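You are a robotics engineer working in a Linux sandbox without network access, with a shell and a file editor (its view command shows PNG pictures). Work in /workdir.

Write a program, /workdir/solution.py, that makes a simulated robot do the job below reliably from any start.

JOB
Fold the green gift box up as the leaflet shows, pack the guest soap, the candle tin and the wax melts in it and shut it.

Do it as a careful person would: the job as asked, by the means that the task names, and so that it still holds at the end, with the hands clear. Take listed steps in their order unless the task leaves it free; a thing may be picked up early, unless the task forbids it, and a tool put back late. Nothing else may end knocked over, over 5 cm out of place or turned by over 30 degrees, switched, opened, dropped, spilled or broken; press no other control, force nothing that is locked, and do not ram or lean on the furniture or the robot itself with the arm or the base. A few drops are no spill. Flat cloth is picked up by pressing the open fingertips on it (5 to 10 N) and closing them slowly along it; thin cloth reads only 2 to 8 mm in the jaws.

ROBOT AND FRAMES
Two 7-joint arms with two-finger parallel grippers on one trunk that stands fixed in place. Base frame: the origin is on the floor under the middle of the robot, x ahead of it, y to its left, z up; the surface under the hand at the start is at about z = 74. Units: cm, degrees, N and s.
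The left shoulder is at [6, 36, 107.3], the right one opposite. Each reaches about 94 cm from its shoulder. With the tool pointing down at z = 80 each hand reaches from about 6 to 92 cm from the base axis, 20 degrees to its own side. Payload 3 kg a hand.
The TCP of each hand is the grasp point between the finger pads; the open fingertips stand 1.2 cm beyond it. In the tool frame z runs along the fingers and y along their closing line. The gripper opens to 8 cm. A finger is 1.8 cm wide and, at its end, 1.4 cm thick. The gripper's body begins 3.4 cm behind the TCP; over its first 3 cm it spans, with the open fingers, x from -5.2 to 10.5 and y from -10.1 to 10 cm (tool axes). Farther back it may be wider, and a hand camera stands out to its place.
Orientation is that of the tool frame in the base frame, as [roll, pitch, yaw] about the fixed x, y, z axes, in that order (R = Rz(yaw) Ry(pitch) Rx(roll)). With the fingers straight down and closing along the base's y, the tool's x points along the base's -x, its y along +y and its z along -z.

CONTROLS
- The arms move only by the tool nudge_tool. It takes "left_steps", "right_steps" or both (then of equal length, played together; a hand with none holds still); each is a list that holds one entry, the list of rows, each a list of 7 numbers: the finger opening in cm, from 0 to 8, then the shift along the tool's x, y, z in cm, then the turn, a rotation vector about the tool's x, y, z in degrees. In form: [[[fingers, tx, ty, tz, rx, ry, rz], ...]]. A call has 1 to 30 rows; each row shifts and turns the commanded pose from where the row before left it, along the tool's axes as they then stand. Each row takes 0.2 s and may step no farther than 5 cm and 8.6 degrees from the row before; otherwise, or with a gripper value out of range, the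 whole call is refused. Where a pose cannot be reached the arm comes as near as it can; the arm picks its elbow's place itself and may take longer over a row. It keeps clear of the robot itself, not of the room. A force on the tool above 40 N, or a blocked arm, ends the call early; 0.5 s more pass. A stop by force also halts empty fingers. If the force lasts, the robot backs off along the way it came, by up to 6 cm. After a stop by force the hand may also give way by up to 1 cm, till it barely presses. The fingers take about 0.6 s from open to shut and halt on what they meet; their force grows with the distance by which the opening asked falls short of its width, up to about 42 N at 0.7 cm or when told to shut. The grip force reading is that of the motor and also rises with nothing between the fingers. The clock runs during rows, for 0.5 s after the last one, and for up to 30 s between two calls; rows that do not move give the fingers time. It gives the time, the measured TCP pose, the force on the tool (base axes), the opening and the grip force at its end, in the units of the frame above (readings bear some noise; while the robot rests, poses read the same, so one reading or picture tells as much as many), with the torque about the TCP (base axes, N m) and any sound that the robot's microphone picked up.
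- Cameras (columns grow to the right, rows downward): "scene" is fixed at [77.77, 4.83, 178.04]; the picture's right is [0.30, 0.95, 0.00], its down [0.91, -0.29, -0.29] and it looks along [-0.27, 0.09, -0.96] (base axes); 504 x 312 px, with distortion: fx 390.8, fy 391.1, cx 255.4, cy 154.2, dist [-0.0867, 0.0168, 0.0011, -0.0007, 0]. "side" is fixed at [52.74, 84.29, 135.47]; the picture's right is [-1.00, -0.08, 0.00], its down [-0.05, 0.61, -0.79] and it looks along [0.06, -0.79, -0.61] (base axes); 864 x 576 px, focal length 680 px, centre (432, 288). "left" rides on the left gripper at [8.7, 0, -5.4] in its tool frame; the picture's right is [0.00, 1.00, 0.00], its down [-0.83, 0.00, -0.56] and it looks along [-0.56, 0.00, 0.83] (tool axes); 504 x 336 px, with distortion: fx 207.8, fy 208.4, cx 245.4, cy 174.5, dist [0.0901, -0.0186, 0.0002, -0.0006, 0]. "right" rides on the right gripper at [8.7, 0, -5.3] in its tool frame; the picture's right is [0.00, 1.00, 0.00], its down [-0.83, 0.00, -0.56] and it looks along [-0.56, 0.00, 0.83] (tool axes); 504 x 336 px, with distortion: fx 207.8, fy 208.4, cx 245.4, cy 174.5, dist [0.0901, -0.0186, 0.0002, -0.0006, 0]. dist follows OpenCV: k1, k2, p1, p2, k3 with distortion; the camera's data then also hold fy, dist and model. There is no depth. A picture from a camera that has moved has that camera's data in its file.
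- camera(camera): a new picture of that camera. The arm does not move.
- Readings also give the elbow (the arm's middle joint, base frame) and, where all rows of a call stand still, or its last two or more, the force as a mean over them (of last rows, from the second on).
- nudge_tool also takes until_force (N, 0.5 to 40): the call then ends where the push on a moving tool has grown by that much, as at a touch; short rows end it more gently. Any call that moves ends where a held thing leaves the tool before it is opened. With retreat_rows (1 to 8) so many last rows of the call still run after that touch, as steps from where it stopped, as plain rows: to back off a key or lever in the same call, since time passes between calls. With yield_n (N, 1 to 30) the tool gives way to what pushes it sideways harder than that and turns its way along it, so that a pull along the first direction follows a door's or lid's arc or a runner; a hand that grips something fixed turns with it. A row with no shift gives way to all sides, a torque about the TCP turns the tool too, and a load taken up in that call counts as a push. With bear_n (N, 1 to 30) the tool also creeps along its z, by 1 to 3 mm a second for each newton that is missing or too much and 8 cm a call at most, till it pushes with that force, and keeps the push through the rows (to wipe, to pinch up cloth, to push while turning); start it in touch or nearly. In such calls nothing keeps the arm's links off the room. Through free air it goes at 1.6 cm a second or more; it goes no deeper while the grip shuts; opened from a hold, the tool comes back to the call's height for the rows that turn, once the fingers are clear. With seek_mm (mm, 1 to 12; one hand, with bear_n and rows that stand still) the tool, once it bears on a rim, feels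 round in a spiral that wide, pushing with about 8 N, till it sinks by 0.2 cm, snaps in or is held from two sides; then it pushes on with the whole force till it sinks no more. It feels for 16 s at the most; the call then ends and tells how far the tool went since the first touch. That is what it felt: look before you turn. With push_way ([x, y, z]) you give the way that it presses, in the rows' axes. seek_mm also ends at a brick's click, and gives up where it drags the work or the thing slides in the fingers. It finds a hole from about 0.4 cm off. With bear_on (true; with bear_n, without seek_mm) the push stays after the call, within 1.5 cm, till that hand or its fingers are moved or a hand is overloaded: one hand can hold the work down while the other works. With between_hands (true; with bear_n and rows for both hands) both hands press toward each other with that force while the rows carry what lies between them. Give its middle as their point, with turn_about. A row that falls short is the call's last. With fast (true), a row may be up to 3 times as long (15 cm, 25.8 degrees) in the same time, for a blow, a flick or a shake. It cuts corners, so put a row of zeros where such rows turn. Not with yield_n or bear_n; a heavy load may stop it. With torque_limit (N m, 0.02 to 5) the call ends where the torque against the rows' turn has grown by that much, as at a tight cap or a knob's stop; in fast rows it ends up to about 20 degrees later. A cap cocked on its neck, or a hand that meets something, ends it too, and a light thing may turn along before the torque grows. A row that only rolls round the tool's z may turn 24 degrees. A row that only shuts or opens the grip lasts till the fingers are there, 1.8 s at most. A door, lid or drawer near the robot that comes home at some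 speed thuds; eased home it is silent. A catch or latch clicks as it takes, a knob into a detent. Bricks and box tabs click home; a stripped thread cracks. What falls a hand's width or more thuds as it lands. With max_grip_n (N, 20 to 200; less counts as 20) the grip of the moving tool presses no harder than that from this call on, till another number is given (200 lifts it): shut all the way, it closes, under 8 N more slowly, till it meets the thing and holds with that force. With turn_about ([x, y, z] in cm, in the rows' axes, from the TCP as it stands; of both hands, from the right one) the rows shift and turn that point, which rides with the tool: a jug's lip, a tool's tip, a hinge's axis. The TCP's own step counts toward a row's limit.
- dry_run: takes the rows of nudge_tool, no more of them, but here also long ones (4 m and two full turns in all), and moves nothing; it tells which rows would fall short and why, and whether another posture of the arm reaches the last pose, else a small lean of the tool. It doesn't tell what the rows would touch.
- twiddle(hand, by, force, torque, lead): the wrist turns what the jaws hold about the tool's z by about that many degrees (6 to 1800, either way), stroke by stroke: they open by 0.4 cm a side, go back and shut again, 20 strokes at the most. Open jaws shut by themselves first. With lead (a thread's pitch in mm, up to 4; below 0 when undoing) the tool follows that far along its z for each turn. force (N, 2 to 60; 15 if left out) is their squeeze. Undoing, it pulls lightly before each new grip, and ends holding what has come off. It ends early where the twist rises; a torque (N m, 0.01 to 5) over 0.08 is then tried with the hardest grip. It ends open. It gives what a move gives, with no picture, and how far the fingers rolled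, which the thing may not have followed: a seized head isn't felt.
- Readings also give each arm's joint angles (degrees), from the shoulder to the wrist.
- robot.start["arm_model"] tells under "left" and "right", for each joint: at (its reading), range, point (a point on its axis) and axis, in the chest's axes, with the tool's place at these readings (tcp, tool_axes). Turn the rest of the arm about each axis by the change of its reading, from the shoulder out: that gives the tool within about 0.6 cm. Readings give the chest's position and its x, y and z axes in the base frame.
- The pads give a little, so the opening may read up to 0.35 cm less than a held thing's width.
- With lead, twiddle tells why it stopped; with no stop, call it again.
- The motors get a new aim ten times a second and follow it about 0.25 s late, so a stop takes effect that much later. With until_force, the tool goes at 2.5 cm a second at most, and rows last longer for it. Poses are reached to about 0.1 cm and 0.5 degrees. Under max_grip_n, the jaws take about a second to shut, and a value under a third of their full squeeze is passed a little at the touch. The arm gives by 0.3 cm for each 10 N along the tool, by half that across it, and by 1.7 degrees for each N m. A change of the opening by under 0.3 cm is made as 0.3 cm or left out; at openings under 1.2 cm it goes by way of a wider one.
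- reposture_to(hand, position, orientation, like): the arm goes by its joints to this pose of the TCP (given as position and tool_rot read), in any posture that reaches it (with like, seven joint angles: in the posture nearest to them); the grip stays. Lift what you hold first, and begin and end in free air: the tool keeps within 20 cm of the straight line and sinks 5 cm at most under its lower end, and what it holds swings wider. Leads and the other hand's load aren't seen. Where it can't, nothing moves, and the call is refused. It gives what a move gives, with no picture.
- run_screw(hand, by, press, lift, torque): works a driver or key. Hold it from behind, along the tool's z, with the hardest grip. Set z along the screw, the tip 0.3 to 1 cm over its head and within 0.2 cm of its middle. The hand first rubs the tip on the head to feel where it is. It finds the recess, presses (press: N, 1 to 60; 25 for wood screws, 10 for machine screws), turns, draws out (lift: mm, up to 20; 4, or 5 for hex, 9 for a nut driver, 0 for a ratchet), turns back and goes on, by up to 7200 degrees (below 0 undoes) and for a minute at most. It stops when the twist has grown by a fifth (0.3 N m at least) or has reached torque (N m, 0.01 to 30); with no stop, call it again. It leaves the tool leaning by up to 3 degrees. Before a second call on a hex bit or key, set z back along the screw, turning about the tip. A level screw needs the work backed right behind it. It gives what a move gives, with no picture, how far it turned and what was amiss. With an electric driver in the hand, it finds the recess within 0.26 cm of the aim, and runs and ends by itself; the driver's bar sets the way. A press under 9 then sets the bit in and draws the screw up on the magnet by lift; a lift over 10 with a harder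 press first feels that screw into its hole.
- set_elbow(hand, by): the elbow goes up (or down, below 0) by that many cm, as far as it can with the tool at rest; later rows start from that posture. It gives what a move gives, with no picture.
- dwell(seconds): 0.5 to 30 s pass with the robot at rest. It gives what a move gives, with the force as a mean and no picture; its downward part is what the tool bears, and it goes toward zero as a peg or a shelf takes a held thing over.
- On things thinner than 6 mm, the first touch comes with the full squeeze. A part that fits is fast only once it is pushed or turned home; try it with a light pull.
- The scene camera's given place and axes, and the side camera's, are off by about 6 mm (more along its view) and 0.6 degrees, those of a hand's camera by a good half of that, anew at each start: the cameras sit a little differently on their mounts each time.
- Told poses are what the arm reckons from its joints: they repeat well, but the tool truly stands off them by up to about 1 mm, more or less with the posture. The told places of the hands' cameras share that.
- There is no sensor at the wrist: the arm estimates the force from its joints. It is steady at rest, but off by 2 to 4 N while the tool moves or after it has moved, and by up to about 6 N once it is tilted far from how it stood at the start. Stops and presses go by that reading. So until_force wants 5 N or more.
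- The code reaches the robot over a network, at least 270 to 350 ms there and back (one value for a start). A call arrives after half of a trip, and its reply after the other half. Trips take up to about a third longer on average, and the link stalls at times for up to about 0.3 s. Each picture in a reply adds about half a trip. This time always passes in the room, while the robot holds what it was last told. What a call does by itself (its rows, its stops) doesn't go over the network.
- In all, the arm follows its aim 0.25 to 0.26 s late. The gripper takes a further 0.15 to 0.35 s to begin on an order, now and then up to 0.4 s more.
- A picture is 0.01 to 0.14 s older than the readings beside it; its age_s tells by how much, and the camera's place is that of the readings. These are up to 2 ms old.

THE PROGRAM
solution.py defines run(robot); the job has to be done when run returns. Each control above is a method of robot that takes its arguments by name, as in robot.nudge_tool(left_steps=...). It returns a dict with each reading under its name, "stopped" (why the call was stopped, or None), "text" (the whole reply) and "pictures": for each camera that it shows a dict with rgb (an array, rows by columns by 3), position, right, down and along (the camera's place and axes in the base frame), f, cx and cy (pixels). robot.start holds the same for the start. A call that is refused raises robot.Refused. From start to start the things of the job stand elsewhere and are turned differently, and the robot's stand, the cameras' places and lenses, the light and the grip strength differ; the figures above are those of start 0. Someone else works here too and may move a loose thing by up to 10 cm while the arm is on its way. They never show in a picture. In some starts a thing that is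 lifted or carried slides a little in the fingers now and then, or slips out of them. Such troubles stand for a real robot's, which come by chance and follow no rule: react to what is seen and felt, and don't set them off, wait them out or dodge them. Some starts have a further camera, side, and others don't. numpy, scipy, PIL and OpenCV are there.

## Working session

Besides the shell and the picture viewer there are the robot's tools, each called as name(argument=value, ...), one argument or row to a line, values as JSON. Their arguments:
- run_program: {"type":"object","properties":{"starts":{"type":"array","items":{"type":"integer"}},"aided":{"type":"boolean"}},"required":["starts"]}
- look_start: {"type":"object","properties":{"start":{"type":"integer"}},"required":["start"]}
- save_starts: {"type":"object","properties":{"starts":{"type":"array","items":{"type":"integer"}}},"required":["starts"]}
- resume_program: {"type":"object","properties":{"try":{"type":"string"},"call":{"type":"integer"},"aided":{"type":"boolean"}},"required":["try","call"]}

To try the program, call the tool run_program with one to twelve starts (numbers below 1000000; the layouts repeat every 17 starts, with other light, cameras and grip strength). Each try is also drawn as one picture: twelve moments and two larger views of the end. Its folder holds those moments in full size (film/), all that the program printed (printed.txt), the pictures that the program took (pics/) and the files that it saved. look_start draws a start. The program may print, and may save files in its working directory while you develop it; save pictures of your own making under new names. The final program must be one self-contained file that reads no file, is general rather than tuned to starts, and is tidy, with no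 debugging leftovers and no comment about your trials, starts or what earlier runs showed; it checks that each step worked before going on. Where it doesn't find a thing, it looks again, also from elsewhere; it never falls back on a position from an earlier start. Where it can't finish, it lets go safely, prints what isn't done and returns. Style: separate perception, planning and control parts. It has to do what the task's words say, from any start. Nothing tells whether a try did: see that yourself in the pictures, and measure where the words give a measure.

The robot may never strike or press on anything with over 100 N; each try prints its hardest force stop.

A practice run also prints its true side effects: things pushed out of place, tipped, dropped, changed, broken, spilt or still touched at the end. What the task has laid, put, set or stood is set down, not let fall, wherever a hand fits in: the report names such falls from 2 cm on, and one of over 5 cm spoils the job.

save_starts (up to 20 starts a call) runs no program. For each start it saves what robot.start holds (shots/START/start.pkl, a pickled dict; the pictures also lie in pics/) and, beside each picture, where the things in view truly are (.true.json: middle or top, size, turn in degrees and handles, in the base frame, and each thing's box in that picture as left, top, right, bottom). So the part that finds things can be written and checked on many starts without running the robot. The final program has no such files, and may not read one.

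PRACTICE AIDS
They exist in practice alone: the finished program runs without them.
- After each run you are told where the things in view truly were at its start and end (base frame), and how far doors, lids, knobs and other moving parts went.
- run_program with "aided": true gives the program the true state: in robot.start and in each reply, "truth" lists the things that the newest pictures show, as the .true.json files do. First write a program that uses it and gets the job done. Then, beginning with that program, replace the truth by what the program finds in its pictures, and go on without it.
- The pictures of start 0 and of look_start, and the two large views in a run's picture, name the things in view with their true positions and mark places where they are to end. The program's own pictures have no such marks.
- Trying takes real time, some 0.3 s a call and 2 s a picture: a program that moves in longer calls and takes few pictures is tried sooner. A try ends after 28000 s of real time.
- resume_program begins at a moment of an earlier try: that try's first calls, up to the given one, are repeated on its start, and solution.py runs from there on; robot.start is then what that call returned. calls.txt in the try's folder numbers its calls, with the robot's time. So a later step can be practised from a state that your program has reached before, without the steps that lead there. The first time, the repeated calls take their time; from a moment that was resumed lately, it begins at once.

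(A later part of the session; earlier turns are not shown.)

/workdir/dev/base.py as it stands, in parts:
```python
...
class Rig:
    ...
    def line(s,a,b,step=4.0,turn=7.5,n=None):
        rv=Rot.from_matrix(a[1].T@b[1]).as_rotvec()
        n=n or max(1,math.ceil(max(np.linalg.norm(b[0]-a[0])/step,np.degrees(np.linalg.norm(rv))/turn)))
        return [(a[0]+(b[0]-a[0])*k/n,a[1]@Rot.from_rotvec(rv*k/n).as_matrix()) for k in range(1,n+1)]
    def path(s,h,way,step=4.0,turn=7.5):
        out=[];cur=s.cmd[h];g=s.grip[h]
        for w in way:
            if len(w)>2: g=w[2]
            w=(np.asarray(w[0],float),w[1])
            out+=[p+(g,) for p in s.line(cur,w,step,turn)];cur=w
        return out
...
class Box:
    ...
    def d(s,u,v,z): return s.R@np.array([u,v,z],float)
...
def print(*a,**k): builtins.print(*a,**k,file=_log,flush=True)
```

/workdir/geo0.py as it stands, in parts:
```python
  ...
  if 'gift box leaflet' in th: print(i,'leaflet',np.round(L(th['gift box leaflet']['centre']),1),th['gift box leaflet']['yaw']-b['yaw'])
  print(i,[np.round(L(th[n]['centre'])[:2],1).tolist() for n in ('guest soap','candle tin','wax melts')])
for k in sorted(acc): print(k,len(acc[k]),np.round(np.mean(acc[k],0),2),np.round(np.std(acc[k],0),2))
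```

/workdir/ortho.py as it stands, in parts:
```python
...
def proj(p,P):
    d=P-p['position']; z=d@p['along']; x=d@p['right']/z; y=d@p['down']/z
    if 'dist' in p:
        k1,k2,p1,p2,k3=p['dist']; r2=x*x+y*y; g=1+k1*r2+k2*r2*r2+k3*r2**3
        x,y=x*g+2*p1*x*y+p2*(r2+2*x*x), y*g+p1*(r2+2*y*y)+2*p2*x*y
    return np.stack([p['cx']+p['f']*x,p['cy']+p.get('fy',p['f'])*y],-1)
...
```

```bash
cd /workdir; cat dev/e1.py; cat ortho.py
```

```text
def run(robot):
    g=Rig(robot); rng=np.random.default_rng(1); out=[]
    for k,(x,zz) in enumerate((([0,-1,0],[0,0,-1]),([0,1,0],[0,.3,-1]),([-1,0,0],[0,0,-1]))):
        RR=frame(zz,x=x); PR=np.array([55,-8,90.])
        g.go(left=[([55,28,95],frame([0,0,-1],x=[-1,0,0]),8*(k%2))],right=[(PR,RR,8*(k//2))])
        for i in range(70):
            yaw=rng.uniform(-10,190); t=rng.uniform(0,45); az=rng.uniform(20,160)
            R=rot([np.sin(np.radians(az)),-np.cos(np.radians(az)),0],-t)@frame([0,0,-1],x=[np.cos(np.radians(yaw)),np.sin(np.radians(yaw)),0])
            if i%5==0: R=rot([0,0,1],60)@R if yaw>120 else R
            d=unit([rng.uniform(-.7,.7),1,rng.uniform(-.2,.3)]); tgt=PR+rng.uniform(-1,1,3)*[7,0,4]-d*3
            a=tgt+d*30
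            mid=(np.array([55,28,95.]),R)
            P=[mid,(a,R)]+[(a-d*j*1.2,R) for j in range(1,28)]
            rows=[];cur=g.cmd['left']
            for q in P:
                rows.append([g.grip['left']]+(cur[1].T@(q[0]-cur[0])).tolist()+Rot.from_matrix(cur[1].T@q[1]).as_rotvec(degrees=True).tolist());cur=q
            r=robot.dry_run(left_steps=[rows])
            out.append(dict(P=P,text=r['text'],right=pose_of(g.r,'right'),gl=g.grip['left'],gr=g.grip['right'],jr=g.r['right_joint angles'],jl=g.r['left_joint angles']))
    pickle.dump(out,open('guard.pkl','wb'))
    for o in out[:8]: print(o['text'][-330:])
import json,pickle,cv2,numpy as np
def proj(p,P):
    d=P-p['position']; z=d@p['along']; x=d@p['right']/z; y=d@p['down']/z
    if 'dist' in p:
        k1,k2,p1,p2,k3=p['dist']; r2=x*x+y*y; g=1+k1*r2+k2*r2*r2+k3*r2**3
        x,y=x*g+2*p1*x*y+p2*(r2+2*x*x), y*g+p1*(r2+2*y*y)+2*p2*x*y
    return np.stack([p['cx']+p['f']*x,p['cy']+p.get('fy',p['f'])*y],-1)
def truth(i):
  th={}
  for c in ['scene','side','left','right']:
    for t in json.load(open(f'shots/{i}/pics/000_{c}.true.json'))['things']: th[t['name']]=t
  return th
if __name__=='__main__':
  S=25
  U,V=np.meshgrid(np.arange(-16,16,1/S),np.arange(37,-22,-1/S))
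  outs=[]
  for i in [0,14,16,4,8,2,3,5,6]:
    th=truth(i); s=pickle.load(open(f'shots/{i}/start.pkl','rb'))
    b=th['green gift box']; a=np.radians(b['yaw']); c=b['centre']
    P=np.stack([c[0]+U*np.cos(a)-V*np.sin(a),c[1]+U*np.sin(a)+V*np.cos(a),U*0+74.25],-1)
    p=s['pictures']['side']; m=proj(p,P).astype(np.float32)
    o=cv2.remap(p['rgb'][...,::-1].copy(),m[...,0]-.5,m[...,1]-.5,cv2.INTER_CUBIC)
    outs.append(o)
  def g(o):
    o=o.astype(np.float32); return cv2.GaussianBlur(np.clip((o[...,1]-o[...,2])/(o[...,1]+10)*3,0,1),(0,0),3)
  ref=g(outs[0]); al=[]
  for o in outs:
    H=np.eye(3,dtype=np.float32)
    cc,H=cv2.findTransformECC(cv2.GaussianBlur(ref,(0,0),10),cv2.GaussianBlur(g(o),(0,0),10),H,cv2.MOTION_HOMOGRAPHY,(3,100,1e-6))
    cc,H=cv2.findTransformECC(ref,g(o),H,cv2.MOTION_HOMOGRAPHY,(3,100,1e-6))
    print(cc)
    al.append(cv2.warpPerspective(o,H,o.shape[1::-1],flags=cv2.INTER_CUBIC|cv2.WARP_INVERSE_MAP).astype(np.float32))
  m=np.median(al,0).astype(np.uint8)
  cv2.imwrite('v/ortho.png',m)
  for u in range(-15,16,5): cv2.line(m,(int((u+16)*S),0),(int((u+16)*S),20),(0,0,255)); cv2.putText(m,str(u),(int((u+16)*S),35),0,.5,(0,0,255))
  for v in range(-20,37,5): cv2.line(m,(0,int((37-v)*S)),(20,int((37-v)*S)),(0,0,255)); cv2.putText(m,str(v),(22,int((37-v)*S)),0,.5,(0,0,255))
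  cv2.imwrite('v/a.png',m)
```

View /workdir/start0/pics/000_side.png

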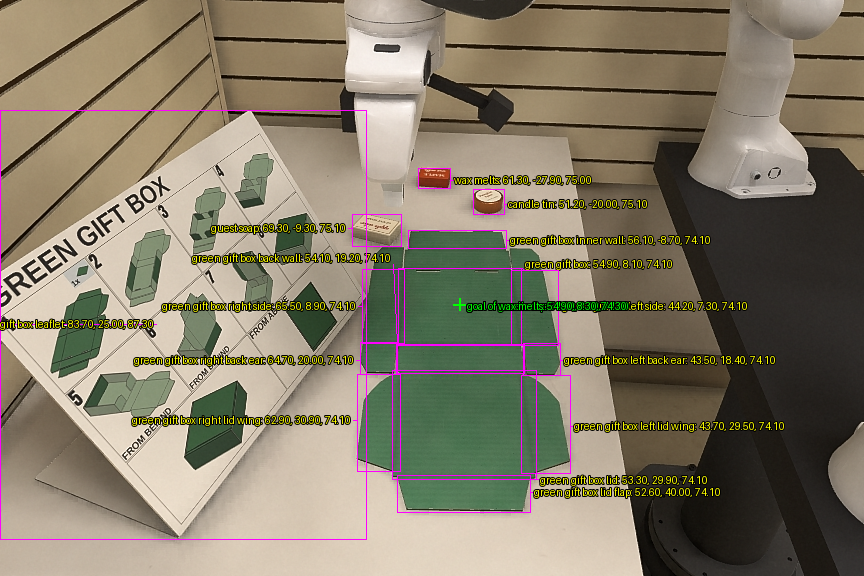

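```bash
cd /workdir; ls -la v runs/017_start6 runs/017_start6/*/ | head -90; python -c "
import pickle
o=pickle.load(open('runs/018_start9/guard.pkl','rb'))
for x in o[:3]: print(x['text']);print()
"
```

```text
runs/017_start6:
total 1376
drwxr-xr-x  3 agent agent    4096 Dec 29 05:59 .
drwxr-xr-x 19 agent agent    4096 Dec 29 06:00 ..
-rw-r--r--  1 agent agent     708 Jan  1  1970 calls.txt
drwxr-xr-x  2 agent agent    4096 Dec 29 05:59 film
-rw-r--r--  1 agent agent 1376339 Jan  1  1970 film.png
-rw-r--r--  1 agent agent    1306 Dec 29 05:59 log.txt
-rw-r--r--  1 agent agent       0 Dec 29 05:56 printed.txt
-rw-r--r--  1 agent agent    5957 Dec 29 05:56 solution.py

runs/017_start6/film/:
total 2672
drwxr-xr-x 2 agent agent   4096 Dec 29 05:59 .
drwxr-xr-x 3 agent agent   4096 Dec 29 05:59 ..
-rw-r--r-- 1 agent agent 239088 Jan  1  1970 00_0s.png
-rw-r--r-- 1 agent agent 222771 Jan  1  1970 01_6s.png
-rw-r--r-- 1 agent agent 222555 Jan  1  1970 02_17s.png
-rw-r--r-- 1 agent agent 222851 Jan  1  1970 03_23s.png
-rw-r--r-- 1 agent agent 222440 Jan  1  1970 04_32s.png
-rw-r--r-- 1 agent agent 223011 Jan  1  1970 05_43s.png
-rw-r--r-- 1 agent agent 222969 Jan  1  1970 06_49s.png
-rw-r--r-- 1 agent agent 222042 Jan  1  1970 07_67s.png
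-rw-r--r-- 1 agent agent 222123 Jan  1  1970 08_76s.png
-rw-r--r-- 1 agent agent 221265 Jan  1  1970 09_86s.png
-rw-r--r-- 1 agent agent 220306 Jan  1  1970 10_130s.png
-rw-r--r-- 1 agent agent 235452 Jan  1  1970 11_130s.png

v:
total 5444
drwxr-xr-x 2 agent agent    4096 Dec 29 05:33 .
drwxr-xr-x 8 agent agent    4096 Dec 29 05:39 ..
-rw-r--r-- 1 agent agent  390277 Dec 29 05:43 a.png
-rw-r--r-- 1 agent agent 1042423 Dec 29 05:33 b.png
-rw-r--r-- 1 agent agent 1917185 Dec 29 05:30 c.png
-rw-r--r-- 1 agent agent 1118939 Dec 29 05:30 d.png
-rw-r--r-- 1 agent agent 1083252 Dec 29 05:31 ortho.png
left hand would fall short: row 24, 25, 26, 27, 28, 29 (row 24: the arm would meet the other arm; short by 1.2 cm and 0.0 degrees; no clear posture reaches the last pose from here; it does with the tool turned by [-25.0, 3.0, 16.0] degrees about the base axes)

left hand would fall short: row 18, 19, 20, 21, 22, 23, 24, 25, 26, 27, 28, 29 (row 18: the arm would meet the other arm; short by 1.1 cm and 0.0 degrees; no clear posture reaches the last pose from here)

left hand would fall short: row 15, 16, 17, 18, 19, 20, 21, 22, 23, 24, 25, 26, 27, 28, 29 (row 15: the arm would meet the other arm; short by 0.8 cm and 0.0 degrees; no clear posture reaches the last pose from here)
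```

```bash
cd /workdir; cat > dev/guard.py <<'E'
import pickle,re,numpy as np
from scipy.spatial import cKDTree
np.set_printoptions(precision=2,suppress=True,linewidth=160)
def boxpts(lo,hi,s=.5):
    a=[np.linspace(l,h,max(2,int((h-l)/s)+2)) for l,h in zip(lo,hi)]
    G=np.stack(np.meshgrid(*a,indexing='ij'),-1)
    m=np.zeros(G.shape[:3],bool); m[[0,-1]]=1; m[:,[0,-1]]=1; m[:,:,[0,-1]]=1
    return G[m]
def parts(g):
    P={}
    P['finger']=np.vstack([boxpts([-.9,g/2,-.6],[.9,g/2+1.35,1.2]),boxpts([-.9,-g/2-1.35,-.6],[.9,-g/2,1.2]),
       boxpts([-1,g/2,-3.4],[1,g/2+2.6,-2.4]),boxpts([-1,-g/2-2.6,-3.4],[1,-g/2,-2.4]),boxpts([-1,g/2,-2.4],[1,g/2+1.9,-1.3]),boxpts([-1,-g/2-1.9,-2.4],[1,-g/2,-1.3])])
    b=boxpts([-3.1,-10.2,-11],[3.1,10.2,-3.4]); b[:,0]*=np.interp(b[:,2],[-10,-3.4],[1,.65]); P['body']=b
    P['bb']=boxpts([-5.2,-1.7,-8],[-3,1.7,-4.4])
    P['cam']=boxpts([7.2,-1.7,-8.3],[10.5,1.7,-4.9])
    a=np.linspace(0,2*np.pi,50); P['l7']=np.array([[4.4*np.cos(t),4.4*np.sin(t),z] for t in a for z in np.arange(-26,-10.9,.6)])
    P['bump']=boxpts([-2.5,3,-16],[2.5,8.8,-12])
    return P
if __name__=='__main__':
  o=pickle.load(open('runs/018_start9/guard.pkl','rb')); res=[]
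  for x in o:
    m=re.search(r'\(row (\d+): the arm would meet the other arm; short by ([\d.]+) cm and ([\d.]+)',x['text'])
    if not m: continue
    i=int(m[1])-1; s=float(m[2])
    if i<3 or s>1.6: continue
    p,R=x['P'][i]; d=p-x['P'][i-1][0]; p=p-d/np.linalg.norm(d)*s
    A=parts(x['gl']);B=parts(x['gr']); pr,Rr=x['right']; D={}
    for ka,a in A.items():
        T=cKDTree(a@R.T+p)
        for kb,b in B.items(): D[ka,kb]=T.query(b@Rr.T+pr)[0].min()
    k=sorted(D,key=D.get); res.append((k[0],D[k[0]],k[1],D[k[1]]))
  from collections import defaultdict
  g=defaultdict(list)
  for r in res: g[tuple(sorted(r[0]))].append(round(r[1],1))
  for k in g: print(k,sorted(map(float,g[k])))
E
python dev/guard.py
```

```text
('body', 'body') [0.0, 0.0, 0.0, 0.0, 0.0, 0.0, 0.0, 0.0, 0.0, 0.0, 0.0, 0.0, 0.0, 0.0, 0.0, 0.0, 0.0, 0.0, 0.0, 0.0, 0.0, 0.0, 0.0, 0.0, 0.0, 0.0, 0.0, 0.0, 0.0, 0.0, 0.0, 0.0, 0.0, 0.0, 0.0, 0.0, 0.0, 0.0, 0.0, 0.0, 0.0, 0.0, 0.0, 0.0, 0.0, 0.0, 0.0, 0.0, 0.1, 0.1, 0.1, 0.1, 0.1, 0.1, 0.1, 0.1, 0.1, 0.1, 0.1, 0.1, 0.1, 0.1, 0.1, 0.1, 0.1, 0.1, 0.1, 0.1, 0.1, 0.1, 0.1, 0.1, 0.1, 0.1, 0.1, 0.2, 0.2, 1.0, 1.6, 3.1, 4.6]
('bb', 'body') [0.0, 0.0, 0.0, 0.0, 0.0, 0.0, 0.0, 0.0, 0.0, 0.0, 0.0, 0.0, 0.0, 0.1, 0.1, 0.1, 0.1, 0.1, 0.1, 0.1, 0.1, 0.1, 0.1, 0.2, 0.4, 1.8]
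('body', 'l7') [0.0, 0.0, 0.0, 0.0, 0.0, 0.0, 0.0, 0.1, 0.1, 0.1, 0.1, 0.1, 0.1, 0.1, 3.1]
('finger', 'finger') [0.0, 0.0, 0.0, 0.0, 0.0, 0.0, 0.0, 0.1]
('body', 'finger') [0.0, 0.0, 0.0, 0.0, 0.0, 0.0, 0.0, 0.0, 0.0, 0.0, 0.0, 0.0, 0.0, 0.1, 0.1, 0.1, 0.1, 0.1]
('bb', 'finger') [0.0, 0.0, 0.0, 0.0, 0.0]
('body', 'bump') [0.0, 0.0, 0.0, 0.0, 0.0, 0.1, 0.1, 0.1, 0.1]
('bb', 'bb') [0.1]
('bump', 'l7') [0.0, 0.0, 0.0, 0.0]
('bb', 'l7') [0.1]
('body', 'cam') [0.0, 0.0, 0.0, 0.0, 0.0, 0.0, 0.0, 0.0, 0.1, 0.1, 0.1, 0.1, 0.1, 0.1, 0.1, 0.2, 0.9, 1.1, 2.6]
('l7', 'l7') [0.0, 0.0]
('bb', 'cam') [0.1]
('cam', 'l7') [0.0, 0.0, 0.1]
('cam', 'finger') [0.0]
```

```bash
cd /workdir; python - <<'E'
import pickle,re,numpy as np
np.set_printoptions(precision=2,suppress=True,linewidth=160)
o=pickle.load(open('runs/018_start9/guard.pkl','rb'))
for x in o[:210:9]:
    m=re.search(r'\(row (\d+): the arm would meet the other arm; short by ([\d.]+) cm and ([\d.]+)',x['text'])
    if not m: print(x['text'][:200]);continue
    i=int(m[1])-1
    print(i,m[2],x['P'][i][0]-x['right'][0],x['P'][i][1][:,0],x['P'][i][1][:,2],x['right'][0],x['right'][1][:,0], x['P'][1][0]-x['right'][0])
E
```

```text
23 1.2 [-0.75  0.53 -0.69] [-0.17  0.89 -0.42] [-0.52 -0.44 -0.73] [55.   -8.02 89.94] [-0. -1.  0.] [13.28 22.87 -1.67]
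13 0.3 [-1.07 10.44  4.57] [-0.98  0.17 -0.13] [ 0.07 -0.32 -0.95] [55.   -8.02 89.94] [-0. -1.  0.] [-9.   22.35  6.2 ]
24 1.3 [-5.12 -0.54 -0.76] [-0.1   0.86 -0.5 ] [-0.28 -0.51 -0.82] [55.   -8.02 89.94] [-0. -1.  0.] [ 4.58 25.25  0.86]
left hand would fall short: row 1, 2, 3, 4, 5, 6, 7, 8, 9, 10, 11, 12, 13, 14, 15, 16, 17, 18, 19, 20, 21, 22, 23, 24, 25, 26, 27, 28, 29 (row 1: joint 7 at its end (1 is at the shoulder); short by 0.
17 0.8 [2.22 6.45 2.56] [-0.58  0.81 -0.08] [-0.38 -0.35 -0.86] [55.   -8.02 89.94] [-0. -1.  0.] [-8.33 22.27 -0.09]
17 1.2 [5.34 6.97 1.42] [-0.8  -0.6  -0.04] [ 0.04  0.01 -1.  ] [55.   -8.02 89.94] [-0. -1.  0.] [12.83 24.07  5.9 ]
26 1.2 [-4.49 -2.89 -1.47] [ 0.15  0.83 -0.53] [ 0.2  -0.55 -0.81] [55.   -8.02 89.94] [-0. -1.  0.] [-1.95 26.21  5.36]
19 1.2 [-4.02  5.12 -1.43] [ 0.98  0.1  -0.16] [-0.14 -0.2  -0.97] [55.   -8.02 89.94] [-0. -1.  0.] [ 3.01 25.54 -1.85]
19 0.8 [-2.94  5.28  3.73] [-0.66  0.65 -0.37] [ 0.24 -0.28 -0.93] [55.06 -7.99 89.96] [0.01 0.96 0.29] [-7.1  26.42  5.24]
15 1.0 [-7.36  9.99  1.75] [-0.65  0.41 -0.64] [ 0.59 -0.25 -0.76] [55.06 -7.99 89.96] [0.01 0.96 0.29] [-10.41  26.47   0.53]
23 1.2 [ 3.42  0.58 -2.76] [ 0.19  0.94 -0.27] [ 0.4  -0.33 -0.86] [55.06 -7.99 89.96] [0.01 0.96 0.29] [-0.53 26.37  1.26]
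19 1.2 [5.93 5.17 1.87] [-0.81  0.58 -0.08] [ 0.08 -0.04 -1.  ] [55.06 -7.99 89.96] [0.01 0.96 0.29] [10.99 25.87 -1.63]
27 1.1 [-4.89 -3.55  1.37] [ 0.05  0.87 -0.49] [-0.2  -0.48 -0.86] [55.06 -7.99 89.96] [0.01 0.96 0.29] [10.82 22.72  7.41]
23 1.2 [4.44 0.52 0.86] [-0.41  0.88 -0.26] [ 0.19 -0.2  -0.96] [55.06 -7.99 89.96] [0.01 0.96 0.29] [-7.51 24.05  1.6 ]
23 0.6 [-1.1   0.5  -3.58] [-0.65  0.67 -0.36] [ 0.16 -0.34 -0.93] [55.06 -7.99 89.96] [0.01 0.96 0.29] [12.73 22.91 -5.45]
15 0.9 [ 7.55  9.58 -0.75] [-0.66 -0.7  -0.29] [ 0.59 -0.24 -0.77] [55.06 -7.99 89.96] [0.01 0.96 0.29] [12.78 25.39  1.52]
23 1.1 [ 4.04  0.62 -0.79] [ 0.28  0.87 -0.4 ] [-0.12 -0.38 -0.92] [55.05 -8.03 89.93] [-1. -0. -0.] [ 3.45 26.77  2.8 ]
24 0.7 [ 5.27 -0.48  0.6 ] [ 0.55  0.66 -0.51] [ 0.11 -0.66 -0.74] [55.05 -8.03 89.93] [-1. -0. -0.] [18.41 22.99  6.76]
19 0.9 [ 7.    5.12 -0.27] [0.63 0.78 0.01] [ 0.02 -0.01 -1.  ] [55.05 -8.03 89.93] [-1. -0. -0.] [14.2  25.48 -0.5 ]
16 1.2 [-2.16  8.45 -2.78] [-1.   -0.07  0.06] [-0.05 -0.18 -0.98] [55.05 -8.03 89.93] [-1. -0. -0.] [-8.14 25.3  -0.66]
left hand would fall short: row 28, 29 (row 28: joint 1 at its end (1 is at the shoulder); short by 1.2 cm and 0.0 degrees; no clear posture reaches the last pose from here; it does with the tool turn
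18 1.2 [-6.8   6.57  2.46] [-0.26  0.97 -0.04] [-0.33 -0.13 -0.94] [55.05 -8.03 89.93] [-1. -0. -0.] [-6.26 26.77 -0.3 ]
20 0.8 [ 7.71  4.1  -2.54] [-0.86  0.33 -0.38] [ 0.2  -0.47 -0.86] [55.05 -8.03 89.93] [-1. -0. -0.] [13.32 26.19 -3.09]
23 1.2 [ 3.16  0.58 -2.15] [-0.94 -0.04  0.34] [-0.3  -0.35 -0.89] [55.05 -8.03 89.93] [-1. -0. -0.] [13.66 24.8  -1.65]
```

```bash
cd /workdir; cat > dev/guard2.py <<'E'
import pickle,re,numpy as np
np.set_printoptions(precision=2,suppress=True,linewidth=160)
o=pickle.load(open('runs/018_start9/guard.pkl','rb')); S=[]
for x in o:
    m=re.search(r'\(row (\d+): the arm would meet the other arm; short by ([\d.]+) cm and ([\d.]+)',x['text'])
    if not m: continue
    i=int(m[1])-1; s=float(m[2])
    if i<3 or s>1.6: continue
    p,R=x['P'][i]; d=p-x['P'][i-1][0]; p=p-d/np.linalg.norm(d)*s
    S.append((p,R,*x['right']))
print(len(S))
for L in range(0,34,2):
    d=np.array([np.linalg.norm(p-L*R[:,2]-q+L*Q[:,2]) for p,R,q,Q in S]); print(L,np.percentile(d,[0,10,25,50,75,90,100]))
E
python dev/guard2.py; python - <<'E'
import pickle
s=pickle.load(open('/workdir/shots/6/start.pkl','rb'))
print(s.keys()); print(s['arm_model']['left'])
E
```

```text
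194
0 [ 0.17  3.88  5.43  7.56 10.3  13.36 21.02]
2 [ 1.35  4.32  6.11  8.06 10.55 14.31 21.73]
4 [ 2.28  4.75  6.76  8.57 10.89 14.62 22.44]
6 [ 3.3   5.67  7.26  9.21 11.36 14.99 23.16]
8 [ 4.47  6.54  8.13  9.82 12.29 15.26 23.88]
10 [ 5.59  7.51  8.85 10.6  12.83 15.63 24.6 ]
12 [ 6.86  8.33  9.58 11.24 13.76 15.91 25.32]
14 [ 8.25  9.28 10.16 12.01 14.8  16.9  26.05]
16 [ 9.19  9.81 10.85 12.88 15.43 17.64 26.78]
18 [ 9.32 10.43 11.64 13.81 16.46 18.78 27.63]
20 [ 9.31 11.08 12.66 14.46 17.45 20.03 29.25]
22 [ 9.29 11.4  13.33 15.38 18.42 21.48 30.87]
24 [ 9.25 11.95 13.97 16.37 19.43 23.03 32.5 ]
26 [ 9.18 12.43 14.69 17.38 20.35 24.17 34.31]
28 [ 9.12 12.83 15.45 18.49 21.46 25.81 36.16]
30 [ 9.05 13.16 16.06 19.44 22.63 27.46 38.01]
32 [ 8.99 13.43 16.49 20.31 23.7  29.08 39.86]
dict_keys(['stopped', 'text', 'clock', 'left_position', 'left_tool_rot', 'left_contact_force', 'left_torque', 'left_grip_width', 'left_grip_force', 'left_joint angles', 'left_elbow', 'right_position', 'right_tool_rot', 'right_contact_force', 'right_torque', 'right_grip_width', 'right_grip_force', 'right_joint angles', 'right_elbow', 'chest position', 'chest axes', 'pictures', 'arm_model'])
{'at': [26.3, 17.86, 4.78, 101.19, -1.69, 60.98, 31.65], 'range': [[-164.0, 164.0], [-99.0, 99.0], [-164.0, 164.0], [6.0, 174.0], [-164.0, 164.0], [-33.0, 179.0], [-209.0, 119.0]], 'point': [[6.0, 36.0, 0.0], [6.0, 36.0, 0.0], [14.69, 31.71, 30.08], [21.4, 27.62, 27.56], [53.52, 8.1, 16.16], [53.52, 8.1, 16.16], [61.02, 3.48, 5.47]], 'axis': [[0.0, 0.0, -1.0], [0.443, 0.8965, 0.0], [-0.2749, 0.1359, -0.9518], [0.5126, 0.8583, -0.0256], [-0.7446, 0.4591, 0.4846], [0.5249, 0.8511, 0.0002], [-0.0007, 0.0002, 1.0]], 'slides': [False, False, False, False, False, False, False], 'tcp': [61.02, 3.48, -4.53], 'tool_axes':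 [[-1.0, 0.0003, -0.0007], [0.0003, 1.0, -0.0002], [0.0007, -0.0002, -1.0]]}
```

```bash
cd /workdir; for r in 016 017; do sed -n '/^def run/,$p' runs/${r}_start6/solution.py; cat runs/${r}_start6/log.txt | cut -c1-220; cat runs/${r}_start6/calls.txt | tail -3; done
```

```text
def run(robot):
    g=Rig(robot); B=Box(g)
    RR=B.F([0,0.45,-1],x=[0,-1,0]); V=4.5
    g.go(left=[(B.p(-16,V,12),B.F([0,0,-1],x=[0,1,0]),0)],right=[(B.p(1,-6.5,15),RR,7),(B.p(1,-6.5,2.),RR,7)])
    g.go(right=[(g.cmd['right'][0]-[0,0,1.5],RR)],step=.2,until_force=6)
    r=g.play({'right':still(g,'right',6)},bear_n=22,bear_on=True,push_way=(RR.T@[0,0,-1]).tolist())
    RL=B.F([0,0,-1],x=[0,1,0]); PT=[0,1.35,1.2]; push,drift=.5,.2
    T=lambda u,z:tip(B.p(u,V,z),RL,PT)+(0,)
    pad=lambda:B.loc(pose_of(g.r,'left')[0]+pose_of(g.r,'left')[1]@PT)
    def br(t): print(t,pad(),np.round(B.R.T@g.r['left_contact_force'],1),np.round(B.R.T@g.r['right_contact_force'],1),g.truth['left side']['now'],B.loc(g.truth['left side']['pivot']),g.truth['green gift box']['yaw'])
    e=B.loc(g.truth['left side']['pivot'])[0]-5
    g.go(left=[T(e-.8,2),T(e-.8,.4)])
    g.go(left=[T(e-.8,-.5)],step=.2,until_force=5)
    z=pad()[2]-.03
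    g.go(left=[T(e+push,z)],step=.3); br('push')
    A=lambda a:T(e+push+drift*min(a,25)/15+5*(1-math.cos(math.radians(a))),z+5*math.sin(math.radians(a)))
    for a0 in range(0,42,6):
        g.go(left=[A(a0+2),A(a0+4),A(a0+6)]); br('   %d'%(a0+6))
        if g.truth['left side']['now']<2: return
    p=pad()
    g.go(left=[T(p[0]+.6,p[2]-.3)],step=.2); br('in')
    g.go(left=[T(p[0]-2,p[2]-.3)],step=.3); br('   rel')
    if g.truth['left side']['now']<8: return
    g.go(left=[T(-14,2),T(-14,.3),T(-12,.3),T(-11,3.5)],step=.5); br('under')
    for u in (-10,-9,-8,-7,-6,-5):
        g.go(left=[T(u,3.5)],step=.5); br(u)
        g.go(left=[T(u-3.5,3.5)],step=1); br('  rel')
    g.n+=1;g.note(robot.dwell(seconds=10)); br('')
push [-12.85   4.5    0.05] [-12.2   1.1   6.6] [-3.6  0.6 22.2] -0.0 [-8.01  0.12  0.1 ] -3.0
   6 [-12.68   4.57   0.34] [-8.1  1.3 -0.1] [-1.8  0.9 21.4] 3.3 [-7.81  0.13  0.1 ] -3.0
   12 [-12.55   4.59   0.79] [-7.4  1.2 -1.3] [-0.8  0.9 20.4] 8.5 [-7.81  0.13  0.2 ] -3.0
   18 [-12.41   4.62   1.27] [-9.   1.9 -2.5] [-0.2 -0.  22.4] 13.7 [-7.71  0.13  0.2 ] -3.0
   24 [-12.21   4.64   1.71] [-10.7   3.8  -1.8] [ 0.6 -0.1 22.2] 19.3 [-7.71  0.13  0.2 ] -3.0
   30 [-11.94   4.67   2.25] [-11.2   4.5  -0.7] [ 1.4  0.1 22. ] 26.1 [-7.61  0.23  0.1 ] -3.0
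   36 [-11.27   4.46   2.97] [-2.5  0.5  0.6] [ 1.3 -0.1 21.7] 8.3 [-7.51  0.24  0.1 ] -4.0
   42 [-10.94   4.5    3.34] [-2.   0.   1.2] [ 0.9 -0.2 22.3] 8.3 [-7.51  0.24  0.1 ] -4.0
in [-10.25   4.46   3.04] [-2.2  0.   0.6] [ 1.3  0.3 21.9] 8.3 [-7.51  0.24  0.1 ] -4.0
   rel [-12.89   4.47   3.06] [-0.1  0.6  0.6] [ 1.2  0.  22. ] 8.3 [-7.51  0.24  0.1 ] -4.0
under [-11.11   4.52   3.33] [-5.3 -0.8 -1.8] [ 1.6  0.3 21.5] 41.8 [-7.51  0.24  0.2 ] -4.0
-10 [-10.47   4.53   3.66] [-16.2   3.7   8.6] [ 4.2  0.4 20.2] 46.9 [-7.41  0.24  0.1 ] -5.0
  rel [-13.46   4.52   3.5 ] [-0.5  0.2  0.3] [ 3.5  1.  23.3] 19.9 [-7.41  0.24  0.1 ] -5.0
-9 [-8.97  4.5   3.53] [-1.   1.1  0.7] [ 4.2  1.1 21.6] 19.9 [-7.41  0.24  0.1 ] -4.0
  rel [-12.5    4.47   3.52] [-0.9  0.8  0.4] [ 4.5  0.7 20.6] 19.9 [-7.41  0.24  0.1 ] -4.0
-8 [-7.99  4.55  3.49] [-1.9  0.1 -1.2] [ 3.7  0.9 21.1] 19.9 [-7.41  0.24  0.1 ] -4.0
  rel [-11.52   4.5    3.51] [-1.4 -0.  -0.3] [ 3.9  0.6 21. ] 19.9 [-7.41  0.24  0.1 ] -4.0
-7 [-7.02  4.53  3.46] [-2.1  0.6  0. ] [ 3.7  0.6 21.2] 19.9 [-7.41  0.24  0.1 ] -4.0
  rel [-10.51   4.56   3.52] [-1.3  0.4  0. ] [ 3.8  0.5 20.9] 19.9 [-7.41  0.24  0.1 ] -4.0
-6 [-5.99  4.55  3.52] [-2.   0.   1.2] [ 3.5  0.8 21.4] 19.9 [-7.41  0.24  0.1 ] -4.0
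  rel [-9.55  4.49  3.45] [-1.2 -0.1  1.1] [ 4.   1.  20.4] 19.9 [-7.41  0.24  0.1 ] -4.0
-5 [-5.07  4.5   3.48] [-0.9  0.3  0.8] [ 3.4  0.5 21. ] 19.9 [-7.41  0.24  0.1 ] -4.0
  rel [-8.57  4.51  3.53] [-0.6  0.3  1.1] [ 3.8  0.8 20.9] 19.9 [-7.41  0.24  0.1 ] -4.0
 [-8.57  4.52  3.5 ] [-0.5  0.3  1.1] [ 3.2  0.5 21.3] 19.9 [-7.41  0.24  0.1 ] -4.0
27 54.9 s nudge_tool
28 56.5 s nudge_tool
29 67.4 s dwell
def run(robot):
    g=Rig(robot); B=Box(g); V=6.8
    RL=B.F([0.0,0,-1],x=[0,1,0]); PT=[0,-4,1.2]
    T=lambda u,z:tip(B.p(u,V,z),RL,PT)+(8,)
    pad=lambda:B.loc(pose_of(g.r,'left')[0]+pose_of(g.r,'left')[1]@PT)
    def br(t): print(t,pad(),np.round(B.R.T@g.r['left_contact_force'],1),g.truth['left side']['now'],B.loc(g.truth['left side']['pivot']),g.truth['green gift box']['yaw'])
    g.go(left=[(B.p(-10,V,8),RL,0),T(-14,4)])
    def A(a,out=0):
        h=B.loc(g.truth['left side']['pivot'])[0]; c,s=math.cos(math.radians(a)),math.sin(math.radians(a))
        if a<=90: return T(h-5*c-.15*s-out,.15+5*s-.15*c-.9)
        return T(h-4.2*c-.15*s-out*s,.15+4.2*s-.15*c-out*c)
    now=g.truth['left side']['now']
    g.go(left=[A(now,1),A(now,.2)])
    for top in (60,90,120,140,160,175):
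        up=[A(a) for a in np.arange(now,top-3,6)]+[A(top)]
        g.go(left=up,step=1); br(top)
        if top==140: g.n+=1;g.note(robot.dwell(seconds=5)); br('')
        g.go(left=[A(a) for a in np.arange(top,max(now-12,15),-8)],step=1); br('  rel')
        now=g.truth['left side']['now']
    g.n+=1;g.note(robot.dwell(seconds=10)); br('')
    g.n+=1;g.note(robot.dwell(seconds=30)); br('')
60 [-11.09   6.78   3.52] [-6.5  1.2  0.5] 56.1 [-8.23 -0.02  0.1 ] -4.0
  rel [-13.01   6.73   0.74] [-1.   0.5  0.2] 23.4 [-8.23 -0.02  0.1 ] -5.0
90 [-8.68  6.81  4.25] [-9.6  3.2  1.5] 84.9 [-8.13 -0.01  0.1 ] -5.0
  rel [-12.97   6.78   0.61] [-0.6  0.6  1.5] 42.1 [-8.13 -0.01  0.1 ] -5.0
STOP stopped in row 14 (right hand): the force on the tool passed its limit at 40 N (the readings are from after th
120 [-8.02  6.76  4.24] [-1.8 -0.1  1.4] 44.0 [-5.53  0.12  0.1 ] -11.0
  rel [-9.96  6.81  1.73] [-0.5  0.5  2.2] 33.3 [-5.53  0.12  0.1 ] -11.0
140 [-2.48  6.87  2.88] [-1.7  0.6  0.3] 41.8 [-5.03  0.16  0.1 ] -12.0
 [-2.47  6.85  2.86] [-1.6  0.2  0.3] 41.8 [-5.03  0.16  0.1 ] -12.0
  rel [-9.62  6.87  1.34] [-0.6 -0.3  0.8] 33.3 [-5.03  0.16  0.1 ] -12.0
160 [-1.18  6.89  1.53] [-0.3  0.3  1.9] 37.6 [-4.73  0.19  0.1 ] -12.0
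  rel [-9.44  6.87  1.04] [-1.5 -0.7  0.5] 33.3 [-4.73  0.19  0.1 ] -12.0
175 [-0.66  6.92  0.63] [-4.3  1.   3.9] 54.4 [-1.1  0.   0.1] -27.0
STOP stopped in row 5 (left hand): the force on the tool passed its limit at 52 N (the readings are from after the 
  rel [1.09 6.67 0.44] [-7.3  3.1  2.9] 74.3 [-0.88 -0.28  0.1 ] -28.0
 [1.1  6.67 0.42] [-8.   3.4  4.1] 74.3 [-0.88 -0.28  0.1 ] -28.0
 [1.11 6.66 0.41] [-7.8  3.4  3.8] 74.2 [-0.87 -0.38  0.1 ] -28.0
33 87.9 s nudge_tool
34 98.8 s dwell
35 129.6 s dwell
```

View /workdir/runs/017_start6/film/09_86s.png

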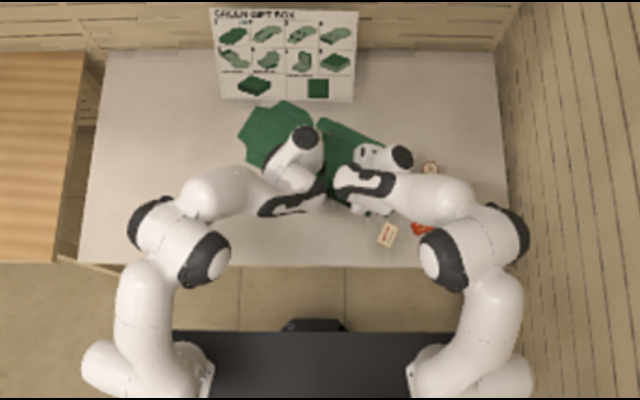

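```bash
cd /workdir; cat > dev/lay.py <<'E'
import sys; sys.path.insert(0,'.')
from ortho import *
S=2.6
X,Y=np.meshgrid(np.arange(110,5,-1/S),np.arange(75,-70,-1/S),indexing='ij')
ims=[]
for i in range(17):
    s=pickle.load(open(f'shots/{i}/start.pkl','rb')); th={}
    for c in s['pictures']:
        for t in json.load(open(f'shots/{i}/pics/000_{c}.true.json'))['things']: th[t['name']]=t
    p=s['pictures']['scene']; P=np.stack([X,Y,X*0+74],-1); m=proj(p,P).astype(np.float32)
    o=cv2.remap(p['rgb'][...,::-1].copy(),m[...,0]-.5,m[...,1]-.5,cv2.INTER_LINEAR)
    for x in range(20,110,10): cv2.line(o,(0,int((110-x)*S)),(12 if x%20 else 24,int((110-x)*S)),(0,0,255)); 
    for x in (20,40,60,80): cv2.putText(o,str(x),(26,int((110-x)*S)+4),0,.4,(0,0,255))
    cv2.line(o,(int(75*S),0),(int(75*S),15),(0,0,255)); cv2.putText(o,str(i),(340,20),0,.7,(0,0,255),2); ims.append(o)
    b=th['green gift box']; L=[v for k,v in th.items() if 'leaflet' in k][0]
    print(i,b['centre'][:2],b['yaw'],'leaf',L['centre'][:2],L['yaw'],[ (k[:4],v['centre'][:2]) for k,v in th.items() if k in('guest soap','candle tin','wax melts')],'side' in s['pictures'])
ims+= [ims[0]*0]*3
cv2.imwrite('v/a.png',np.vstack([np.hstack(ims[k:k+4]) for k in range(0,20,4)]))
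E
python dev/lay.py
```

```text
0 [54.9, 8.1] 4.0 leaf [83.7, 25.0] -107.0 [('gues', [69.3, -9.3]), ('cand', [51.2, -20.0]), ('wax ', [61.3, -27.9])] TrueTraceback (most recent call last):
  File "/workdir/dev/lay.py", line 15, in <module>
    b=th['green gift box']; L=[v for k,v in th.items() if 'leaflet' in k][0]
                              ~~~~~~~~~~~~~~~~~~~~~~~~~~~~~~~~~~~~~~~~~~~^^^
IndexError: list index out of range
```

View /workdir/v/a.png

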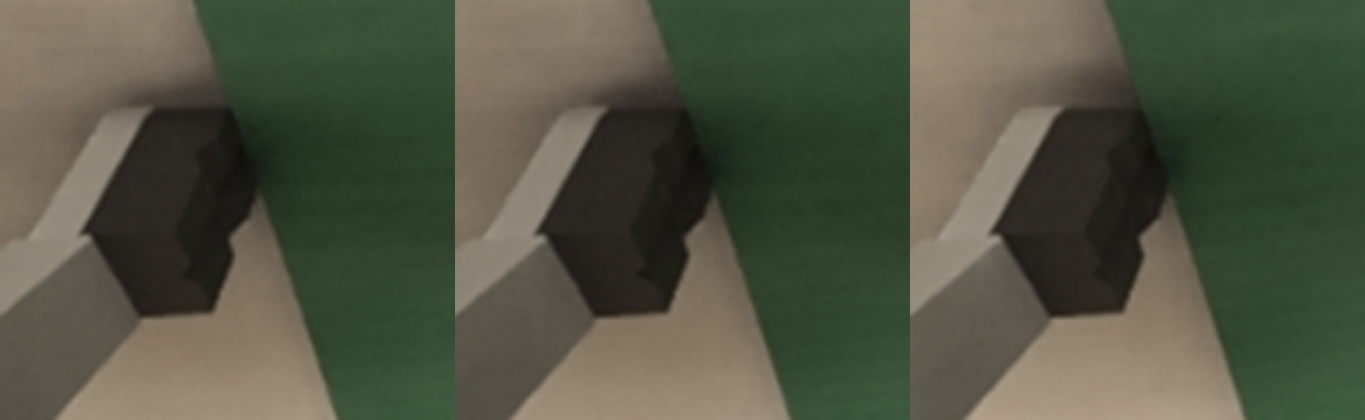

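```bash
cd /workdir; sed -i "s/L=\[v for k,v in th.items() if 'leaflet' in k\]\[0\]/L=([v for k,v in th.items() if 'leaflet' in k]+[dict(centre=[0,0],yaw=0)])[0]/" dev/lay.py; python dev/lay.py
```

```text
0 [54.9, 8.1] 4.0 leaf [83.7, 25.0] -107.0 [('gues', [69.3, -9.3]), ('cand', [51.2, -20.0]), ('wax ', [61.3, -27.9])] True
1 [57.3, 4.2] -13.0 leaf [0, 0] 0 [('gues', [42.4, -15.7]), ('cand', [71.3, -14.5]), ('wax ', [74.8, -27.8])] True
2 [59.5, 12.6] 3.0 leaf [83.5, 23.8] -78.0 [('gues', [42.4, -18.4]), ('cand', [62.8, -14.6]), ('wax ', [51.4, -16.1])] True
3 [65.1, 7.7] -12.0 leaf [0, 0] 0 [('gues', [53.3, -17.6]), ('cand', [53.4, -33.8]), ('wax ', [63.9, -21.4])] True
4 [54.5, 0.8] 12.0 leaf [0, 0] 0 [('gues', [65.5, -22.6]), ('cand', [38.8, -33.0]), ('wax ', [53.4, -25.1])] True
5 [51.4, 7.3] -8.0 leaf [91.6, 12.2] -81.0 [('gues', [45.3, -17.0]), ('cand', [72.0, -13.7]), ('wax ', [63.1, -20.7])] True
6 [58.0, -5.0] -2.0 leaf [89.5, 11.9] -103.0 [('gues', [44.0, -22.3]), ('cand', [64.4, -35.8]), ('wax ', [46.7, -32.6])] True
7 [60.3, 12.1] 7.0 leaf [0, 0] 0 [('gues', [62.8, -20.6]), ('cand', [75.5, -21.7]), ('wax ', [78.4, -7.5])] True
8 [61.9, 11.9] -6.0 leaf [0, 0] 0 [('gues', [81.9, -11.3]), ('cand', [52.3, -14.1]), ('wax ', [67.1, -20.7])] True
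9 [66.3, 14.7] 2.0 leaf [0, 0] 0 [('gues', [59.3, -25.4]), ('cand', [70.5, -18.2]), ('wax ', [66.9, -28.1])] True
10 [68.9, 3.2] 11.0 leaf [0, 0] 0 [('gues', [51.8, -21.4]), ('cand', [48.3, -0.5]), ('wax ', [65.7, -23.7])] True
11 [58.8, 12.3] -12.0 leaf [0, 0] 0 [('gues', [70.3, -26.5]), ('cand', [83.9, -8.1]), ('wax ', [74.0, -11.0])] True
12 [58.4, 11.4] 7.0 leaf [0, 0] 0 [('gues', [60.3, -15.7]), ('cand', [43.3, -11.2]), ('wax ', [35.9, -9.2])] True
13 [46.4, 10.0] -7.0 leaf [0, 0] 0 [('gues', [43.7, -23.3]), ('cand', [57.9, -13.5]), ('wax ', [70.6, -15.6])] True
14 [57.9, -1.8] 8.0 leaf [0, 0] 0 [('gues', [73.3, -24.1]), ('cand', [46.3, -23.3]), ('wax ', [58.0, -31.9])] True
15 [72.4, 14.4] -7.0 leaf [0, 0] 0 [('gues', [53.7, -16.2]), ('cand', [54.6, -32.6]), ('wax ', [79.8, -17.2])] True
16 [64.9, 9.3] -25.0 leaf [0, 0] 0 [('gues', [62.9, -27.1]), ('cand', [89.0, -27.6]), ('wax ', [61.6, -40.0])] True
```

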